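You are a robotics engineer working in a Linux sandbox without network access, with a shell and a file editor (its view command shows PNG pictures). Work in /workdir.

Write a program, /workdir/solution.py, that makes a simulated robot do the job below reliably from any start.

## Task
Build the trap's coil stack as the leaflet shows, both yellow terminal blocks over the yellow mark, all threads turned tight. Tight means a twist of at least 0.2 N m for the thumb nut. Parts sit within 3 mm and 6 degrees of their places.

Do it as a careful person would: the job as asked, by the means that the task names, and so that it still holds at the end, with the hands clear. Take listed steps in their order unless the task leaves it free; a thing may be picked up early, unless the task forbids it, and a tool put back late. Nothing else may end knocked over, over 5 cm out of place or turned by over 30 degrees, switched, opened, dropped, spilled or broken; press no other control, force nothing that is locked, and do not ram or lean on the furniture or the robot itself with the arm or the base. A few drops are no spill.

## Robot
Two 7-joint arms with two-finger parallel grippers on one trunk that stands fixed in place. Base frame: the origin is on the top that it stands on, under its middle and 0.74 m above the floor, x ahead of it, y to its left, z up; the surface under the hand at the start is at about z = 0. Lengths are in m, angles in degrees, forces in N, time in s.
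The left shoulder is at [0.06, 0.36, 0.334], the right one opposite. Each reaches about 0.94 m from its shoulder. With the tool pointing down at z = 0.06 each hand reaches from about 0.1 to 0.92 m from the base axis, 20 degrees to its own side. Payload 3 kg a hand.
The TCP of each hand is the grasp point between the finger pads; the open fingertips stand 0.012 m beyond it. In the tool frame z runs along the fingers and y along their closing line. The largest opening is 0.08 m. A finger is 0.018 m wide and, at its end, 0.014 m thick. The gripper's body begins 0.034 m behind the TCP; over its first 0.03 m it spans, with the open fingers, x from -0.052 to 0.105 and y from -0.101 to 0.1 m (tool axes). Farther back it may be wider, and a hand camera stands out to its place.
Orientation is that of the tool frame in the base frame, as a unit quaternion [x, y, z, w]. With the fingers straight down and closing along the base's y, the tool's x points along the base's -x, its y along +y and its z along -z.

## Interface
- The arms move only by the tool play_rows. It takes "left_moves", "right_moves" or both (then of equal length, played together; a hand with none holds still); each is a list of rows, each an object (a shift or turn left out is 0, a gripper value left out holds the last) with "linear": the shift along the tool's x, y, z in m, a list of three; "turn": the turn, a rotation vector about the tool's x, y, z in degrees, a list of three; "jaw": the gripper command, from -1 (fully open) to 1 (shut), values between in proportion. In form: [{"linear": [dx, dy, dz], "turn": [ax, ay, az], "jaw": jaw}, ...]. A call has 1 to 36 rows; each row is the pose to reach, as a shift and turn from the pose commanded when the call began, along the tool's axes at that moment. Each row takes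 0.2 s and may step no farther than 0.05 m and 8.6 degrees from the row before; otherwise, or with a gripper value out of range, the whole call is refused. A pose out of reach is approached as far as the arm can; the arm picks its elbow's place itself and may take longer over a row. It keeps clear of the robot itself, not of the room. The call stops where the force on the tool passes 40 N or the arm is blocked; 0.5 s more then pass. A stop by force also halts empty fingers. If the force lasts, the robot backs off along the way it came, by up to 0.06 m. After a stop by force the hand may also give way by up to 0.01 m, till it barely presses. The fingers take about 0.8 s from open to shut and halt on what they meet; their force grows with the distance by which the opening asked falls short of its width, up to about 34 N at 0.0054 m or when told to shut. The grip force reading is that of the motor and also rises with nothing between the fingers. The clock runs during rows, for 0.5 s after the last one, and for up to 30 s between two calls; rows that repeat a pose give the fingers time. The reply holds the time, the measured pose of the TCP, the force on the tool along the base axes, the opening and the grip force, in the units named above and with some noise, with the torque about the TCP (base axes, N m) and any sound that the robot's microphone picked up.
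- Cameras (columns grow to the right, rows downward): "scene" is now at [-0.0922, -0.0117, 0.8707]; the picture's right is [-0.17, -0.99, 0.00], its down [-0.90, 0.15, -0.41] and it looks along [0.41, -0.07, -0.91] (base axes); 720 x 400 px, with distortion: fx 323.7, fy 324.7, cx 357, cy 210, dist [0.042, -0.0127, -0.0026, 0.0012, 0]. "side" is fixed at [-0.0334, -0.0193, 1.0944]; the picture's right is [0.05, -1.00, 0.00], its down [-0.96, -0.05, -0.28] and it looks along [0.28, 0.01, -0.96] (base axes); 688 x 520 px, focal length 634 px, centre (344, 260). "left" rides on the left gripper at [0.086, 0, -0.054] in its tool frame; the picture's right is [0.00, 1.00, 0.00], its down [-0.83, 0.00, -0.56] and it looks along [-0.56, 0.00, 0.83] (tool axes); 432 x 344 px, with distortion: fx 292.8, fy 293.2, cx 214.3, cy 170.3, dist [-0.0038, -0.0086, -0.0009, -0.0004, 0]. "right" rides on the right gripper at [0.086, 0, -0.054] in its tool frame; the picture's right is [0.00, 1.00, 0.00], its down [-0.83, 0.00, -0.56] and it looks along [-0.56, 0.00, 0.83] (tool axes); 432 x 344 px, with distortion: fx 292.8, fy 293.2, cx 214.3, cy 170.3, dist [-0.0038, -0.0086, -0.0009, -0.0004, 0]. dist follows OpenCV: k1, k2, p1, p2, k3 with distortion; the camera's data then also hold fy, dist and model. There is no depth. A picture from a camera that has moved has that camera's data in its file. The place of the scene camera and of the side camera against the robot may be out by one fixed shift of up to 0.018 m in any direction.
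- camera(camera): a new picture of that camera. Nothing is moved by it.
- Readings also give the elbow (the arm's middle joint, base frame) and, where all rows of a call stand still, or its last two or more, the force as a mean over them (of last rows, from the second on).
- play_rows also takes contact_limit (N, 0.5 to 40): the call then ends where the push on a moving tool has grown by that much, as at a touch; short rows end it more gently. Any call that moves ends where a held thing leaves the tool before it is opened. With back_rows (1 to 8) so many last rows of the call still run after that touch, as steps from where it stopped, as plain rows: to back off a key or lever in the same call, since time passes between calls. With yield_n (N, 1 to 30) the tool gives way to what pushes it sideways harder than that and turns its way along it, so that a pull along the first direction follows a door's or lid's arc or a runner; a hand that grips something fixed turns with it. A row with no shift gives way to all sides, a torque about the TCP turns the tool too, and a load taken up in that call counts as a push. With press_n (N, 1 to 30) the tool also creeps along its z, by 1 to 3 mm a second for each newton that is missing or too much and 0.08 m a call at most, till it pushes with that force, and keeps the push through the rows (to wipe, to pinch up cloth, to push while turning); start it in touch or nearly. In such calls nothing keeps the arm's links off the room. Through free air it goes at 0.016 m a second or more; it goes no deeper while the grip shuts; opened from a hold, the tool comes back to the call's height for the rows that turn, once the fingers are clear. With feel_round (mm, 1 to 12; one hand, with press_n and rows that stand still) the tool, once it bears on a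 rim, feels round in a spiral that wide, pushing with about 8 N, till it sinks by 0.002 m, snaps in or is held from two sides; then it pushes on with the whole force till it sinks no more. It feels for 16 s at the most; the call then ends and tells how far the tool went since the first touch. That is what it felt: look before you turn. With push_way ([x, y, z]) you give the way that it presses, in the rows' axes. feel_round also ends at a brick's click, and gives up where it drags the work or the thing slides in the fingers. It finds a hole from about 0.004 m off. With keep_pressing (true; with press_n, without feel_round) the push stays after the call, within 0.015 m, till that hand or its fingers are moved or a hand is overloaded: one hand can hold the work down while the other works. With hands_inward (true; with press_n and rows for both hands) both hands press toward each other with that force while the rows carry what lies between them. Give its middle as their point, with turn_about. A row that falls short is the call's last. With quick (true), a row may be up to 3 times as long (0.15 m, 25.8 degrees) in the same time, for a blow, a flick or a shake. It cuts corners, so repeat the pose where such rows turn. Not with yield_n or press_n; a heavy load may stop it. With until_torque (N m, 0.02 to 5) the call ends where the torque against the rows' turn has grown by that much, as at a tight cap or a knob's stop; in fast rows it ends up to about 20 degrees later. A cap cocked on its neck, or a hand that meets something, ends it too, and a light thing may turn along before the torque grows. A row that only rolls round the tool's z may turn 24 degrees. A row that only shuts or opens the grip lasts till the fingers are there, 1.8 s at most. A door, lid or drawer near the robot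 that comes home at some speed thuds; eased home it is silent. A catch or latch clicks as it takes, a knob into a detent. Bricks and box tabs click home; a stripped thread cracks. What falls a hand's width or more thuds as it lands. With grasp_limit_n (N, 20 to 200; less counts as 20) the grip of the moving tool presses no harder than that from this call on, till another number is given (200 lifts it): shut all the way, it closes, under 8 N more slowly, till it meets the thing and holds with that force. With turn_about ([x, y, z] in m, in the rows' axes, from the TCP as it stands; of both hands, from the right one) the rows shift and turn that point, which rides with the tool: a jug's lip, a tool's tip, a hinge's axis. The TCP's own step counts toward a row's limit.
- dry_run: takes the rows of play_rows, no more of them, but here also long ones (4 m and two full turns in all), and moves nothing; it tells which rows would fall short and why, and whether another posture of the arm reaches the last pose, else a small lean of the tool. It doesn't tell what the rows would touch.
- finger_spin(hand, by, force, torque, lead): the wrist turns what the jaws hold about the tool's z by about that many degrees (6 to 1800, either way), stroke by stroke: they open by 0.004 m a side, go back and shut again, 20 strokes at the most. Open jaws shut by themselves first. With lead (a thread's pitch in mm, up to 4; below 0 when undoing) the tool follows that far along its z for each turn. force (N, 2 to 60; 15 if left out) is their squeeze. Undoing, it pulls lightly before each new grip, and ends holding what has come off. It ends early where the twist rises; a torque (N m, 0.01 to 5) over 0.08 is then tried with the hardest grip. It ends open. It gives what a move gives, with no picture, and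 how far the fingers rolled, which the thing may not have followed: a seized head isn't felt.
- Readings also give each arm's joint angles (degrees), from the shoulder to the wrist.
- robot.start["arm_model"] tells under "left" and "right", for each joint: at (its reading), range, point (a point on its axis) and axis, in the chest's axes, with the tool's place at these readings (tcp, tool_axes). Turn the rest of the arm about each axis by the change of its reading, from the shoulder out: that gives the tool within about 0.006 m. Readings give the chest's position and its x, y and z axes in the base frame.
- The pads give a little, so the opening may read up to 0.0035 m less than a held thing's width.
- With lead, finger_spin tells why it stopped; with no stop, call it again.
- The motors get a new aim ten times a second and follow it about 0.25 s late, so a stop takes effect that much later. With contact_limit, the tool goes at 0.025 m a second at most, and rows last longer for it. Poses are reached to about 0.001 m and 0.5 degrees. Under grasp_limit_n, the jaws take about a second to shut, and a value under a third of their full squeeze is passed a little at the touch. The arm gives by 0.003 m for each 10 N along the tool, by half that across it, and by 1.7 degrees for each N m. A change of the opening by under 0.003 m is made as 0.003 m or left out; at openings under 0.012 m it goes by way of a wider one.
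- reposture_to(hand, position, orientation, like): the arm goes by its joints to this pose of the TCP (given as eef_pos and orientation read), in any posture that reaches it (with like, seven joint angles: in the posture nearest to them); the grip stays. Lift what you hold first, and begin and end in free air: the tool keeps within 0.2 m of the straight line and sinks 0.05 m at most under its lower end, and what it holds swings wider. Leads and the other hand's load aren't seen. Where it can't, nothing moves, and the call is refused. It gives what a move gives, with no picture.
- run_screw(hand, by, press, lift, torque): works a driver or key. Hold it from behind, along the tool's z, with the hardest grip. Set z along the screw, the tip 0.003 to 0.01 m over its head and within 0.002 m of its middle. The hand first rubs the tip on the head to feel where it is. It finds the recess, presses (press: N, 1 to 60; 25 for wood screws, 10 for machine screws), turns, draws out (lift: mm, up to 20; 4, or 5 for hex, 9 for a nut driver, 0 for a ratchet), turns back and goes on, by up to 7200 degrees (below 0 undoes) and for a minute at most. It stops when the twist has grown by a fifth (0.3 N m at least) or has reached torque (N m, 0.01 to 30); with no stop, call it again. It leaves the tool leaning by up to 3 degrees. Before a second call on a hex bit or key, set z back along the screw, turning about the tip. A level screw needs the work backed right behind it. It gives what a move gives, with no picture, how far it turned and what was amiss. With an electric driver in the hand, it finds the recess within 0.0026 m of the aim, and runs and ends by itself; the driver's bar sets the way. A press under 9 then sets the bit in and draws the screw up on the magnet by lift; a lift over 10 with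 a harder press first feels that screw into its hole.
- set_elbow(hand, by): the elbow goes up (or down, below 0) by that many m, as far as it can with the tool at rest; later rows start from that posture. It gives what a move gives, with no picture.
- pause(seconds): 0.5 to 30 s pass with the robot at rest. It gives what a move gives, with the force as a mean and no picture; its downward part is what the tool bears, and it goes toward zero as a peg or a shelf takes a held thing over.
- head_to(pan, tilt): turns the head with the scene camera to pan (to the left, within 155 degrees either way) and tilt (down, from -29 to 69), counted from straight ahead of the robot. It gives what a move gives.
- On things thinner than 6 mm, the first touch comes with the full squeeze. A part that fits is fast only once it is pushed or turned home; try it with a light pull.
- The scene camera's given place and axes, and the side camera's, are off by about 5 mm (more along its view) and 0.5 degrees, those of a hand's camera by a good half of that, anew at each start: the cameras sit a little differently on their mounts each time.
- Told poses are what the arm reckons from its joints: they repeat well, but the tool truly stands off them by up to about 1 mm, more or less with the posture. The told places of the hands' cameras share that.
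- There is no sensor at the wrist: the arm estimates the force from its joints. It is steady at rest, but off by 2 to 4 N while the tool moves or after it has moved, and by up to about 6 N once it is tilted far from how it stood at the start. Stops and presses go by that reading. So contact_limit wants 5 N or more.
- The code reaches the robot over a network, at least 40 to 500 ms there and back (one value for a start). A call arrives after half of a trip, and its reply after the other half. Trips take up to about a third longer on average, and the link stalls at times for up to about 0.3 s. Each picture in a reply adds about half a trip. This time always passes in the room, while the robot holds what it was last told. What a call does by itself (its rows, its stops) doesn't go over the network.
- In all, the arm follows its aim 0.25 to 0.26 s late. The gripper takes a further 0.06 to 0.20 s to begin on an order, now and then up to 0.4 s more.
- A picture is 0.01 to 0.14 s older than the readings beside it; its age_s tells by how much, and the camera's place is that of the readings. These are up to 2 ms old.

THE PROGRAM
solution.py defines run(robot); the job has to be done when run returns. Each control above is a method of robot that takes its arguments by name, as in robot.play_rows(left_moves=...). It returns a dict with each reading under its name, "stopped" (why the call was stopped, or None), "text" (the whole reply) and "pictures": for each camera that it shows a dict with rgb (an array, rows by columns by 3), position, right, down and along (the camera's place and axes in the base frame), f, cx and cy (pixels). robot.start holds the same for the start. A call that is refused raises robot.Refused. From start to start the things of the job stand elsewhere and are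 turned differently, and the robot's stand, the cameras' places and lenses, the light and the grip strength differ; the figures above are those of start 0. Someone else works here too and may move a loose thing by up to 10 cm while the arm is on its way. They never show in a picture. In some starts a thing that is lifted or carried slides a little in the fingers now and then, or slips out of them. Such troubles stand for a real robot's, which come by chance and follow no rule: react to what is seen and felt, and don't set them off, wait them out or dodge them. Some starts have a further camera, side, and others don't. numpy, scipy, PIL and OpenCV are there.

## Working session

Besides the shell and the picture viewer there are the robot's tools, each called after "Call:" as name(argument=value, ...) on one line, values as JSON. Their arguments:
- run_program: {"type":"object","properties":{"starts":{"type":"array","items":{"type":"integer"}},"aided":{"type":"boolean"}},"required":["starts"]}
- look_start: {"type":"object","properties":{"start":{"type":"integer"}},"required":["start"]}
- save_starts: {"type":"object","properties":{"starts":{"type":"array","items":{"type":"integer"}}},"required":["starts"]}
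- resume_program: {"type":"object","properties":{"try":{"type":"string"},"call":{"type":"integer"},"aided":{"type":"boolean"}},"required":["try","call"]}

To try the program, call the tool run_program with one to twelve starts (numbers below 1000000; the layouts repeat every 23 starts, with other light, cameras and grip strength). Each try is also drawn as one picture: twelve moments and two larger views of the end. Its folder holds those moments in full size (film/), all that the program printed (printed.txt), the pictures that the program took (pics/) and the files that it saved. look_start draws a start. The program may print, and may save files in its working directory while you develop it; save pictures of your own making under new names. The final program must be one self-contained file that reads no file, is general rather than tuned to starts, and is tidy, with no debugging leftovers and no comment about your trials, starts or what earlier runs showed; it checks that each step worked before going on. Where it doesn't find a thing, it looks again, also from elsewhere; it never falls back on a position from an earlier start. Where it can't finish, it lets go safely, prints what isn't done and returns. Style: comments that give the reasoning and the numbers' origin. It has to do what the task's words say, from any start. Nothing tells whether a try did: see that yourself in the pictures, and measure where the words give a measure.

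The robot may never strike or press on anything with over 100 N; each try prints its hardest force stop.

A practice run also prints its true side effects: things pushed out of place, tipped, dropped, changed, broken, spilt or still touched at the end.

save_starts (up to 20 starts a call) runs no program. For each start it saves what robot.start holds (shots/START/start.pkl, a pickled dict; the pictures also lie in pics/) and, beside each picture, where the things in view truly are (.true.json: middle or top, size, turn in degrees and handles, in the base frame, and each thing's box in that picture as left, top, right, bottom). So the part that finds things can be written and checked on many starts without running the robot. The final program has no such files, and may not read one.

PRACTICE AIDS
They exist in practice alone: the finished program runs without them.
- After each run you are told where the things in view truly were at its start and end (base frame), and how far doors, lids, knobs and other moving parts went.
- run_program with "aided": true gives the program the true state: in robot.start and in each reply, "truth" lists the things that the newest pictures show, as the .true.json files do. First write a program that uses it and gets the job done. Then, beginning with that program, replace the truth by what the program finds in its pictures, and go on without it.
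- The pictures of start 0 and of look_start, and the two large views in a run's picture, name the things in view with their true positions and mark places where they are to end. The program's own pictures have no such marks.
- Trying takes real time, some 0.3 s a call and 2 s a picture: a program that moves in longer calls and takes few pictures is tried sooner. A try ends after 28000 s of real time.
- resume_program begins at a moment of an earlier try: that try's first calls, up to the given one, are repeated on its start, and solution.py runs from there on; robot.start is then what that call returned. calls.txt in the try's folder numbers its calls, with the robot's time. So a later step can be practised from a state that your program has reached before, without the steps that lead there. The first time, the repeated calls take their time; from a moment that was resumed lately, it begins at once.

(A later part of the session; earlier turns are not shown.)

Call:
run_program(starts=[118,135,127,136,137,119,120,121,122,124,125,128])

```text
start 118: the program ran to its end; ended at 1222 s after 334 calls; force stops 0; side effects: none; picture: runs/020_start118/film.png
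truly, at the start (base frame, m): red coil middle [0.22, 0.214, 0.011], turned 135.0 degrees; blue coil middle [0.373, -0.353, 0.011], turned -23.0 degrees; cell cradle middle [0.43, 0.123, 0.008], turned 98.0 degrees; glass cell middle [0.068, 0.222, 0.011], turned 153.0 degrees; clamp plate middle [0.209, -0.295, 0.01], turned 72.0 degrees; spacer sleeve middle [0.341, 0.275, 0.014], turned 153.0 degrees; spacer sleeve middle [0.288, 0.077, 0.014], turned -115.0 degrees; spacer sleeve middle [0.147, -0.07, 0.014], turned 102.0 degrees; spacer sleeve middle [0.213, 0.078, 0.014], turned -124.0 degrees; thumb nut middle [0.493, -0.406, 0.008], turned 37.0 degrees; thumb nut middle [0.202, -0.511, 0.008], turned 61.0 degrees; thumb nut middle [0.266, -0.457, 0.008], turned -122.0 degrees; thumb nut middle [0.432, -0.233, 0.008], turned 157.0 degrees; leaflet middle [0.61, -0.107, 0.133], turned -88.0 degrees; ruler middle [0.65, 0.35, 0.002], turned -86.0 degrees; tape measure middle [0.64, -0.63, 0.033], turned -70.0 degrees
truly, at the end (base frame, m): red coil middle [0.301, -0.1, 0.025], turned -90.0 degrees; blue coil middle [0.301, -0.1, 0.08], turned -90.0 degrees; cell cradle middle [0.3, -0.101, 0.044], turned 90.0 degrees; glass cell middle [0.3, -0.1, 0.052], turned 89.0 degrees; clamp plate middle [0.3, -0.1, 0.1], turned 90.0 degrees; spacer sleeve middle [0.336, -0.053, 0.055], turned 81.0 degrees; spacer sleeve middle [0.263, -0.147, 0.055], turned 141.0 degrees; spacer sleeve middle [0.337, -0.147, 0.055], turned 114.0 degrees; spacer sleeve middle [0.264, -0.053, 0.055], turned -155.0 degrees; thumb nut middle [0.264, -0.053, 0.103], turned 131.0 degrees; thumb nut middle [0.264, -0.147, 0.103], turned -13.0 degrees; thumb nut middle [0.336, -0.053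, 0.103], turned 72.0 degrees; thumb nut middle [0.336, -0.147, 0.103], turned 123.0 degrees
truly, parts that move: stapler arm turns from 0 (shut) to 9 (open) degrees: -0 at the start, -0 to -0 on the way, -0 at the end
Trying again: the glass cell is not where it was.
Trying again: the clamp plate cannot be made out in the fingers.
Trying again: the thumb nut needs another grip.
The stack is built and its four nuts are tight.
end t=1222 real=1948

start 135: the program ran to its end; ended at 1117 s after 284 calls; force stops 0; side effects: none; picture: runs/020_start135/film.png
truly, at the start (base frame, m): red coil middle [0.152, 0.059, 0.011], turned -12.0 degrees; blue coil middle [0.411, -0.296, 0.011], turned -98.0 degrees; cell cradle middle [0.577, 0.27, 0.008], turned -64.0 degrees; glass cell middle [0.369, 0.113, 0.011], turned -69.0 degrees; clamp plate middle [0.132, -0.153, 0.01], turned 37.0 degrees; spacer sleeve middle [0.322, 0.179, 0.014], turned -135.0 degrees; spacer sleeve middle [0.447, 0.367, 0.014], turned 31.0 degrees; spacer sleeve middle [0.184, 0.184, 0.014], turned -115.0 degrees; spacer sleeve middle [0.45, 0.269, 0.014], turned -137.0 degrees; thumb nut middle [0.288, -0.436, 0.008], turned -72.0 degrees; thumb nut middle [0.495, -0.54, 0.008], turned -8.0 degrees; thumb nut middle [0.437, -0.446, 0.008], turned 41.0 degrees; thumb nut middle [0.26, -0.561, 0.008], turned -66.0 degrees; leaflet middle [0.6, -0.137, 0.133], turned -89.0 degrees; tape measure middle [0.69, -0.58, 0.033], turned -70.0 degrees
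truly, at the end (base frame, m): red coil middle [0.351, -0.05, 0.025], turned -90.0 degrees; blue coil middle [0.349, -0.05, 0.08], turned -90.0 degrees; cell cradle middle [0.349, -0.051, 0.044], turned -90.0 degrees; glass cell middle [0.349, -0.051, 0.052], turned -90.0 degrees; clamp plate middle [0.349, -0.05, 0.1], turned 90.0 degrees; spacer sleeve middle [0.314, -0.003, 0.055], turned -149.0 degrees; spacer sleeve middle [0.386, -0.002, 0.055], turned 3.0 degrees; spacer sleeve middle [0.314, -0.098, 0.055], turned -174.0 degrees; spacer sleeve middle [0.386, -0.097, 0.055], turned -166.0 degrees; thumb nut middle [0.314, -0.097, 0.103], turned 122.0 degrees; thumb nut middle [0.386, -0.097, 0.103], turned 100.0 degrees; thumb nut middle [0.314, -0.003, 0.103], turned 38.0 degrees; thumb nut middle [0.386, -0.003, 0.103], turned 1.0 degrees
The stack is built and its four nuts are tight.
end t=1117 real=1760

start 127: the program ran to its end; ended at 1168 s after 331 calls; force stops 0; side effects: none; picture: runs/020_start127/film.png
truly, at the start (base frame, m): red coil middle [0.468, 0.365, 0.011], turned -57.0 degrees; blue coil middle [0.21, -0.167, 0.011], turned -106.0 degrees; cell cradle middle [0.652, 0.249, 0.008], turned 65.0 degrees; glass cell middle [0.55, 0.649, 0.011], turned 65.0 degrees; clamp plate middle [-0.107, -0.097, 0.01], turned 121.0 degrees; spacer sleeve middle [0.504, 0.128, 0.014], turned -57.0 degrees; spacer sleeve middle [0.51, 0.522, 0.014], turned -20.0 degrees; spacer sleeve middle [0.591, 0.401, 0.014], turned 24.0 degrees; spacer sleeve middle [0.69, 0.395, 0.014], turned -77.0 degrees; thumb nut middle [0.42, 0.035, 0.008], turned -76.0 degrees; thumb nut middle [0.128, -0.102, 0.008], turned -93.0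 degrees; thumb nut middle [0.008, 0.163, 0.008], turned 44.0 degrees; thumb nut middle [0.179, 0.232, 0.008], turned -93.0 degrees; leaflet middle [0.493, -0.156, 0.133], turned -136.0 degrees
truly, at the end (base frame, m): red coil middle [0.353, 0.141, 0.025], turned -135.0 degrees; blue coil middle [0.353, 0.141, 0.08], turned -135.0 degrees; cell cradle middle [0.353, 0.141, 0.044], turned -135.0 degrees; glass cell middle [0.353, 0.141, 0.052], turned 45.0 degrees; clamp plate middle [0.354, 0.141, 0.1], turned 46.0 degrees; spacer sleeve middle [0.362, 0.199, 0.055], turned -42.0 degrees; spacer sleeve middle [0.346, 0.083, 0.055], turned -50.0 degrees; spacer sleeve middle [0.412, 0.149, 0.055], turned -3.0 degrees; spacer sleeve middle [0.294, 0.134, 0.055], turned -99.0 degrees; thumb nut middle [0.346, 0.083, 0.103], turned -128.0 degrees; thumb nut middle [0.412, 0.149, 0.103], turned -105.0 degrees; thumb nut middle [0.295, 0.134, 0.103], turned -63.0 degrees; thumb nut middle [0.361, 0.2, 0.103], turned -139.0 degrees
Trying again: the jaws shut to 0 mm, which is not a spacer sleeve.
Trying again: the thumb nut slipped out of the fingers.
The stack is built and its four nuts are tight.
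end t=1168 real=1849

start 136: the program ran to its end; ended at 1061 s after 300 calls; force stops 0; side effects: none; picture: runs/020_start136/film.png
truly, at the start (base frame, m): red coil middle [0.305, 0.352, 0.011], turned 76.0 degrees; blue coil middle [0.164, 0.163, 0.011], turned 138.0 degrees; cell cradle middle [0.581, 0.437, 0.008], turned 127.0 degrees; glass cell middle [0.401, 0.661, 0.011], turned 18.0 degrees; clamp plate middle [0.281, -0.019, 0.01], turned -79.0 degrees; spacer sleeve middle [0.427, 0.525, 0.014], turned -91.0 degrees; spacer sleeve middle [0.449, 0.264, 0.014], turned -92.0 degrees; spacer sleeve middle [0.394, 0.38, 0.014], turned 1.0 degrees; spacer sleeve middle [0.248, 0.527, 0.014], turned 158.0 degrees; thumb nut middle [0.223, -0.24, 0.008], turned 158.0 degrees; thumb nut middle [0.498, -0.202, 0.008], turned 124.0 degrees; thumb nut middle [0.294, -0.256, 0.008], turned 0.0 degrees; thumb nut middle [0.239, -0.137, 0.008], turned 135.0 degrees; leaflet middle [0.612, 0.088, 0.133], turned -90.0 degrees
truly, at the end (base frame, m): red coil middle [0.349, 0.151, 0.025], turned -90.0 degrees; blue coil middle [0.35, 0.15, 0.08], turned -90.0 degrees; cell cradle middle [0.35, 0.149, 0.044], turned 90.0 degrees; glass cell middle [0.35, 0.15, 0.052], turned -91.0 degrees; clamp plate middle [0.351, 0.15, 0.1], turned -90.0 degrees; spacer sleeve middle [0.314, 0.103, 0.055], turned -136.0 degrees; spacer sleeve middle [0.387, 0.103, 0.055], turned -168.0 degrees; spacer sleeve middle [0.386, 0.197, 0.055], turned 32.0 degrees; spacer sleeve middle [0.314, 0.197, 0.055], turned 82.0 degrees; thumb nut middle [0.314, 0.103, 0.103], turned 127.0 degrees; thumb nut middle [0.386, 0.103, 0.103], turned 135.0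 degrees; thumb nut middle [0.314, 0.197, 0.103], turned 105.0 degrees; thumb nut middle [0.386, 0.197, 0.103], turned 68.0 degrees
Trying again: the glass cell slipped out of the fingers.
The stack is built and its four nuts are tight.
end t=1061 real=1671

start 137: the program ran to its end; ended at 1201 s after 335 calls; force stops 0; side effects: none; picture: runs/020_start137/film.png
truly, at the start (base frame, m): red coil middle [0.224, 0.627, 0.011], turned -102.0 degrees; blue coil middle [0.451, -0.245, 0.011], turned 58.0 degrees; cell cradle middle [0.344, 0.368, 0.008], turned 15.0 degrees; glass cell middle [0.473, 0.501, 0.011], turned -88.0 degrees; clamp plate middle [0.138, 0.045, 0.01], turned -78.0 degrees; spacer sleeve middle [0.315, 0.523, 0.014], turned -148.0 degrees; spacer sleeve middle [0.36, 0.467, 0.014], turned 167.0 degrees; spacer sleeve middle [0.467, 0.182, 0.014], turned 62.0 degrees; spacer sleeve middle [0.196, 0.24, 0.014], turned 51.0 degrees; thumb nut middle [0.471, -0.027, 0.008], turned 177.0 degrees; thumb nut middle [0.102, -0.164, 0.008], turned 86.0 degrees; thumb nut middle [0.382, -0.054, 0.008], turned -44.0 degrees; thumb nut middle [0.366, 0.015, 0.008], turned 46.0 degrees; leaflet middle [0.642, 0.068, 0.133], turned -93.0 degrees; ruler middle [0.7, 0.6, 0.002], turned -86.0 degrees
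truly, at the end (base frame, m): red coil middle [0.351, 0.151, 0.025], turned -90.0 degrees; blue coil middle [0.349, 0.15, 0.08], turned -90.0 degrees; cell cradle middle [0.35, 0.149, 0.044], turned 90.0 degrees; glass cell middle [0.35, 0.149, 0.052], turned 90.0 degrees; clamp plate middle [0.35, 0.15, 0.1], turned -90.0 degrees; spacer sleeve middle [0.314, 0.103, 0.055], turned 40.0 degrees; spacer sleeve middle [0.314, 0.197, 0.055], turned 129.0 degrees; spacer sleeve middle [0.386, 0.103, 0.055], turned 41.0 degrees; spacer sleeve middle [0.386, 0.197, 0.055], turned 7.0 degrees; thumb nut middle [0.314, 0.197, 0.103], turned -91.0 degrees; thumb nut middle [0.314, 0.103, 0.103], turned 53.0 degrees; thumb nut middle [0.386, 0.103, 0.103], turned 152.0 degrees; thumb nut middle [0.386, 0.197, 0.103], turned -17.0 degrees
Trying again: the red coil slipped out of the fingers.
Trying again: the red coil cannot go on as it is held.
The stack is built and its four nuts are tight.
end t=1201 real=1962

start 119: the program ran to its end; ended at 1153 s after 300 calls; force stops 0; side effects: none; picture: runs/020_start119/film.png
truly, at the start (base frame, m): red coil middle [0.141, -0.054, 0.011], turned -81.0 degrees; blue coil middle [0.422, -0.293, 0.011], turned -166.0 degrees; cell cradle middle [0.431, 0.172, 0.008], turned -171.0 degrees; glass cell middle [0.558, 0.279, 0.011], turned -158.0 degrees; clamp plate middle [0.529, -0.484, 0.01], turned -137.0 degrees; spacer sleeve middle [0.417, 0.084, 0.014], turned 32.0 degrees; spacer sleeve middle [0.369, 0.36, 0.014], turned 127.0 degrees; spacer sleeve middle [0.228, 0.366, 0.014], turned -21.0 degrees; spacer sleeve middle [0.291, 0.091, 0.014], turned -21.0 degrees; thumb nut middle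 [0.245, -0.211, 0.008], turned 1.0 degrees; thumb nut middle [0.282, -0.453, 0.008], turned -83.0 degrees; thumb nut middle [0.295, -0.199, 0.008], turned 153.0 degrees; thumb nut middle [0.234, -0.483, 0.008], turned 86.0 degrees; leaflet middle [0.64, -0.106, 0.133], turned -88.0 degrees; ruler middle [0.7, 0.4, 0.002], turned -86.0 degrees
truly, at the end (base frame, m): red coil middle [0.351, -0.051, 0.025], turned -90.0 degrees; blue coil middle [0.351, -0.05, 0.08], turned -90.0 degrees; cell cradle middle [0.35, -0.051, 0.044], turned -90.0 degrees; glass cell middle [0.35, -0.051, 0.052], turned 90.0 degrees; clamp plate middle [0.35, -0.05, 0.1], turned -90.0 degrees; spacer sleeve middle [0.386, -0.097, 0.055], turned 46.0 degrees; spacer sleeve middle [0.386, -0.002, 0.055], turned 83.0 degrees; spacer sleeve middle [0.315, -0.097, 0.055], turned 39.0 degrees; spacer sleeve middle [0.314, -0.003, 0.055], turned -50.0 degrees; thumb nut middle [0.386, -0.097, 0.103], turned -102.0 degrees; thumb nut middle [0.386, -0.003, 0.103], turned 67.0 degrees; thumb nut middle [0.314, -0.003, 0.103], turned 162.0 degrees; thumb nut middle [0.314, -0.097, 0.103], turned -66.0 degrees
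Trying again: the jaws shut to 0 mm, which is not a cell cradle.
The stack is built and its four nuts are tight.
end t=1153 real=1735

start 120: the program ran to its end; ended at 1278 s after 338 calls; force stops 0; side effects: none; picture: runs/020_start120/film.png
truly, at the start (base frame, m): red coil middle [0.137, 0.026, 0.011], turned 108.0 degrees; blue coil middle [0.538, -0.402, 0.011], turned -103.0 degrees; cell cradle middle [0.465, 0.184, 0.008], turned -178.0 degrees; glass cell middle [0.235, 0.217, 0.011], turned 160.0 degrees; clamp plate middle [0.438, -0.234, 0.01], turned 120.0 degrees; spacer sleeve middle [0.334, 0.215, 0.014], turned 97.0 degrees; spacer sleeve middle [0.32, 0.303, 0.014], turned 124.0 degrees; spacer sleeve middle [0.164, 0.297, 0.014], turned -178.0 degrees; spacer sleeve middle [0.553, 0.357, 0.014], turned 55.0 degrees; thumb nut middle [0.127, -0.127, 0.008], turned 95.0 degrees; thumb nut middle [0.223, -0.092, 0.008], turned -128.0 degrees; thumb nut middle [0.24, -0.502, 0.008], turned 4.0 degrees; thumb nut middle [0.328, -0.37, 0.008], turned -134.0 degrees; leaflet middle [0.658, -0.004, 0.133], turned -88.0 degrees; ruler middle [0.7, 0.4, 0.002], turned -86.0 degrees
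truly, at the end (base frame, m): red coil middle [0.35, -0.05, 0.025], turned -90.0 degrees; blue coil middle [0.35, -0.05, 0.08], turned -90.0 degrees; cell cradle middle [0.351, -0.05, 0.044], turned -90.0 degrees; glass cell middle [0.351, -0.05, 0.052], turned 91.0 degrees; clamp plate middle [0.35, -0.05, 0.1], turned 90.0 degrees; spacer sleeve middle [0.386, -0.098, 0.055], turned 53.0 degrees; spacer sleeve middle [0.386, -0.003, 0.055], turned 110.0 degrees; spacer sleeve middle [0.314, -0.096, 0.055], turned -83.0 degrees; spacer sleeve middle [0.313, -0.003, 0.055], turned 10.0 degrees; thumb nut middle [0.386, -0.097, 0.103], turned 120.0 degrees; thumb nut middle [0.386, -0.003, 0.103], turned -110.0 degrees; thumb nut middle [0.314, -0.097, 0.103], turned -101.0 degrees; thumb nut middle [0.314, -0.003, 0.103], turned -45.0 degrees
Trying again: the spacer sleeve needs another grip.
Trying again: the spacer sleeve needs another grip.
Trying again: the spacer sleeve needs another grip.
Trying again: the spacer sleeve needs another grip.
Trying again: the spacer sleeve needs another grip.
The stack is built and its four nuts are tight.
end t=1278 real=2132

start 121: the program ran to its end; ended at 1075 s after 294 calls; force stops 0; side effects: none; picture: runs/020_start121/film.png
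truly, at the start (base frame, m): red coil middle [0.216, 0.258, 0.011], turned -101.0 degrees; blue coil middle [0.46, -0.216, 0.011], turned -56.0 degrees; cell cradle middle [0.357, 0.352, 0.008], turned -98.0 degrees; glass cell middle [0.535, 0.417, 0.011], turned 158.0 degrees; clamp plate middle [0.12, -0.143, 0.01], turned -27.0 degrees; spacer sleeve middle [0.327, 0.189, 0.014], turned -159.0 degrees; spacer sleeve middle [0.219, 0.439, 0.014], turned 151.0 degrees; spacer sleeve middle [0.215, 0.392, 0.014], turned 73.0 degrees; spacer sleeve middle [0.302, 0.448, 0.014], turned 141.0 degrees; thumb nut middle [0.344, -0.249, 0.008], turned 166.0 degrees; thumb nut middle [0.286, -0.156, 0.008], turned -90.0 degrees; thumb nut middle [0.16, -0.028, 0.008], turned 47.0 degrees; thumb nut middle [0.208, -0.36, 0.008], turned 95.0 degrees; leaflet middle [0.597, 0.109, 0.133], turned -91.0 degrees
truly, at the end (base frame, m): red coil middle [0.351, 0.05, 0.025], turned -90.0 degrees; blue coil middle [0.351, 0.05, 0.08], turned -90.0 degrees; cell cradle middle [0.35, 0.049, 0.044], turned -90.0 degrees; glass cell middle [0.351, 0.05, 0.052], turned 90.0 degrees; clamp plate middle [0.349, 0.05, 0.1], turned 90.0 degrees; spacer sleeve middle [0.387, 0.003, 0.055], turned 156.0 degrees; spacer sleeve middle [0.314, 0.003, 0.055], turned 150.0 degrees; spacer sleeve middle [0.314, 0.097, 0.055], turned 118.0 degrees; spacer sleeve middle [0.387, 0.097, 0.055], turned 82.0 degrees; thumb nut middle [0.386, 0.003, 0.103], turned 95.0 degrees; thumb nut middle [0.314, 0.097, 0.103], turned -119.0 degrees; thumb nut middle [0.386, 0.097, 0.103], turned 33.0 degrees; thumb nut middle [0.314, 0.003, 0.103], turned 72.0 degrees
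Trying again: the glass cell slipped out of the fingers.
The stack is built and its four nuts are tight.
end t=1075 real=1666

start 122: the program ran to its end; ended at 1105 s after 335 calls; force stops 0; side effects: none; picture: runs/020_start122/film.png
truly, at the start (base frame, m): red coil middle [0.174, -0.062, 0.011], turned -150.0 degrees; blue coil middle [0.466, -0.512, 0.011], turned 137.0 degrees; cell cradle middle [0.433, 0.047, 0.008], turned -130.0 degrees; glass cell middle [0.145, 0.151, 0.011], turned -74.0 degrees; clamp plate middle [0.304, -0.334, 0.01], turned 27.0 degrees; spacer sleeve middle [0.247, 0.072, 0.014], turned -36.0 degrees; spacer sleeve middle [0.485, 0.268, 0.014], turned -126.0 degrees; spacer sleeve middle [0.266, 0.215, 0.014], turned 113.0 degrees; spacer sleeve middle [0.189, 0.263, 0.014], turned 142.0 degrees; thumb nut middle [0.301, -0.636, 0.008], turned -139.0 degrees; thumb nut middle [0.193, -0.269, 0.008], turned -6.0 degrees; thumb nut middle [0.125, -0.452, 0.008], turned 49.0 degrees; thumb nut middle [0.188, -0.571, 0.008], turned -171.0 degrees; leaflet middle [0.634, -0.2, 0.133], turned -86.0 degrees; tape measure middle [0.69, -0.68, 0.033], turned -70.0 degrees
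truly, at the end (base frame, m): red coil middle [0.35, -0.15, 0.025], turned -90.0 degrees; blue coil middle [0.351, -0.15, 0.08], turned -90.0 degrees; cell cradle middle [0.35, -0.149, 0.044], turned 90.0 degrees; glass cell middle [0.35, -0.149, 0.052], turned -90.0 degrees; clamp plate middle [0.351, -0.15, 0.1], turned 90.0 degrees; spacer sleeve middle [0.386, -0.103, 0.055], turned -66.0 degrees; spacer sleeve middle [0.314, -0.103, 0.055], turned 113.0 degrees; spacer sleeve middle [0.386, -0.197, 0.055], turned 8.0 degrees; spacer sleeve middle [0.314, -0.196, 0.055], turned 126.0 degrees; thumb nut middle [0.386, -0.197, 0.103], turned -5.0 degrees; thumb nut middle [0.314, -0.103, 0.103], turned 47.0 degrees; thumb nut middle [0.386, -0.103, 0.103], turned 116.0 degrees; thumb nut middle [0.314, -0.197, 0.103], turned 16.0 degrees
The stack is built and its four nuts are tight.
end t=1105 real=1732

start 124: the program ran to its end; ended at 1065 s after 286 calls; force stops 0; side effects: none; picture: runs/020_start124/film.png
truly, at the start (base frame, m): red coil middle [0.132, 0.184, 0.011], turned -135.0 degrees; blue coil middle [0.439, -0.205, 0.011], turned 120.0 degrees; cell cradle middle [0.306, 0.668, 0.008], turned 123.0 degrees; glass cell middle [0.342, 0.43, 0.011], turned -149.0 degrees; clamp plate middle [0.335, -0.056, 0.01], turned 176.0 degrees; spacer sleeve middle [0.501, 0.473, 0.014], turned -147.0 degrees; spacer sleeve middle [0.413, 0.449, 0.014], turned -35.0 degrees; spacer sleeve middle [0.151, 0.563, 0.014], turned 48.0 degrees; spacer sleeve middle [0.467, 0.408, 0.014], turned -42.0 degrees; thumb nut middle [0.437, -0.057, 0.008], turned 115.0 degrees; thumb nut middle [0.224, 0.017, 0.008], turned 176.0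 degrees; thumb nut middle [0.475, 0.067, 0.008], turned -2.0 degrees; thumb nut middle [0.311, -0.154, 0.008], turned 141.0 degrees; leaflet middle [0.654, 0.165, 0.133], turned -91.0 degrees; ruler middle [0.7, 0.6, 0.002], turned -86.0 degrees
truly, at the end (base frame, m): red coil middle [0.351, 0.15, 0.025], turned -90.0 degrees; blue coil middle [0.349, 0.15, 0.08], turned -90.0 degrees; cell cradle middle [0.351, 0.149, 0.044], turned -90.0 degrees; glass cell middle [0.35, 0.15, 0.052], turned 89.0 degrees; clamp plate middle [0.35, 0.15, 0.1], turned -90.0 degrees; spacer sleeve middle [0.386, 0.103, 0.055], turned 123.0 degrees; spacer sleeve middle [0.313, 0.197, 0.055], turned 160.0 degrees; spacer sleeve middle [0.314, 0.104, 0.055], turned -54.0 degrees; spacer sleeve middle [0.386, 0.198, 0.055], turned -86.0 degrees; thumb nut middle [0.386, 0.103, 0.103], turned 78.0 degrees; thumb nut middle [0.314, 0.197, 0.103], turned -146.0 degrees; thumb nut middle [0.386, 0.197, 0.103], turned -131.0 degrees; thumb nut middle [0.314, 0.103, 0.103], turned 87.0 degrees
The stack is built and its four nuts are tight.
end t=1065 real=1651

start 125: the program ran to its end; ended at 1097 s after 287 calls; force stops 0; side effects: none; picture: runs/020_start125/film.png
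truly, at the start (base frame, m): red coil middle [0.251, 0.322, 0.011], turned 125.0 degrees; blue coil middle [0.187, 0.099, 0.011], turned -73.0 degrees; cell cradle middle [0.415, 0.417, 0.008], turned -16.0 degrees; glass cell middle [0.358, 0.544, 0.011], turned -179.0 degrees; clamp plate middle [0.057, -0.192, 0.01], turned -166.0 degrees; spacer sleeve middle [0.44, 0.662, 0.014], turned 129.0 degrees; spacer sleeve middle [0.255, 0.5, 0.014], turned 118.0 degrees; spacer sleeve middle [0.458, 0.323, 0.014], turned -150.0 degrees; spacer sleeve middle [0.425, 0.542, 0.014], turned -151.0 degrees; thumb nut middle [0.41, 0.021, 0.008], turned 10.0 degrees; thumb nut middle [0.385, -0.098, 0.008], turned -12.0 degrees; thumb nut middle [0.418, -0.178, 0.008], turned -139.0 degrees; thumb nut middle [0.549, -0.193, 0.008], turned 132.0 degrees; leaflet middle [0.624, 0.183, 0.133], turned -87.0 degrees
truly, at the end (base frame, m): red coil middle [0.35, 0.15, 0.025], turned -90.0 degrees; blue coil middle [0.35, 0.15, 0.08], turned -90.0 degrees; cell cradle middle [0.351, 0.149, 0.044], turned -90.0 degrees; glass cell middle [0.351, 0.149, 0.052], turned 91.0 degrees; clamp plate middle [0.35, 0.15, 0.1], turned 90.0 degrees; spacer sleeve middle [0.386, 0.104, 0.055], turned 99.0 degrees; spacer sleeve middle [0.314, 0.104, 0.055], turned 34.0 degrees; spacer sleeve middle [0.315, 0.197, 0.055], turned -127.0 degrees; spacer sleeve middle [0.386, 0.197, 0.055], turned 161.0 degrees; thumb nut middle [0.314, 0.103, 0.103], turned -58.0 degrees; thumb nut middle [0.386, 0.103, 0.103], turned -57.0 degrees; thumb nut middle [0.386, 0.197, 0.103], turned 51.0 degrees; thumb nut middle [0.314, 0.197, 0.103], turned -179.0 degrees
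The stack is built and its four nuts are tight.
end t=1097 real=1832

start 128: the program ran to its end; ended at 1401 s after 412 calls; force stops 1, the hardest at 40 N; side effects: none; picture: runs/020_start128/film.png
truly, at the start (base frame, m): red coil middle [0.099, 0.164, 0.011], turned 24.0 degrees; blue coil middle [0.477, -0.362, 0.011], turned -175.0 degrees; cell cradle middle [0.35, 0.193, 0.008], turned -99.0 degrees; glass cell middle [0.343, 0.362, 0.011], turned 53.0 degrees; clamp plate middle [0.133, -0.146, 0.01], turned 166.0 degrees; spacer sleeve middle [0.177, 0.48, 0.014], turned -56.0 degrees; spacer sleeve middle [0.23, 0.076, 0.014], turned 45.0 degrees; spacer sleeve middle [0.243, 0.006, 0.014], turned 13.0 degrees; spacer sleeve middle [0.514, 0.313, 0.014], turned 63.0 degrees; thumb nut middle [0.266, -0.263, 0.008], turned -142.0 degrees; thumb nut middle [0.337, -0.213, 0.008], turned -65.0 degrees; thumb nut middle [0.213, -0.333, 0.008], turned -68.0 degrees; thumb nut middle [0.346, -0.338, 0.008], turned -162.0 degrees; leaflet middle [0.58, -0.052, 0.133], turned -98.0 degrees; ruler middle [0.7, 0.4, 0.002], turned -86.0 degrees
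truly, at the end (base frame, m): red coil middle [0.349, -0.049, 0.025], turned -90.0 degrees; blue coil middle [0.35, -0.05, 0.08], turned -90.0 degrees; cell cradle middle [0.35, -0.049, 0.044], turned -90.0 degrees; glass cell middle [0.35, -0.049, 0.052], turned 90.0 degrees; clamp plate middle [0.349, -0.05, 0.1], turned -90.0 degrees; spacer sleeve middle [0.314, -0.097, 0.055], turned 168.0 degrees; spacer sleeve middle [0.387, -0.097, 0.055], turned 44.0 degrees; spacer sleeve middle [0.314, -0.002, 0.055], turned -23.0 degrees; spacer sleeve middle [0.386, -0.003, 0.055], turned 6.0 degrees; thumb nut middle [0.386, -0.003, 0.103], turned -148.0 degrees; thumb nut middle [0.314, -0.003, 0.103], turned -55.0 degrees; thumb nut middle [0.314, -0.097, 0.103], turned -90.0 degrees; thumb nut middle [0.386, -0.097, 0.103], turned 130.0 degrees
Trying again: the jaws shut to 0 mm, which is not a glass cell.
The spacer sleeve did not go on; aiming anew.
The spacer sleeve did not go on; aiming anew.
The spacer sleeve did not go on; aiming anew.
Trying again: the spacer sleeve does not go on.
Trying again: the spacer sleeve slipped out of the fingers.
Trying again: the spacer sleeve is not where it was.
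Trying again: no way was found for the left arm.
Trying again: no way was found for the left arm.
Trying again: no way was found for the left arm.
Trying again: no way was found for the left arm.
The stack is built and its four nuts are tight.
end t=1401 real=2023
```

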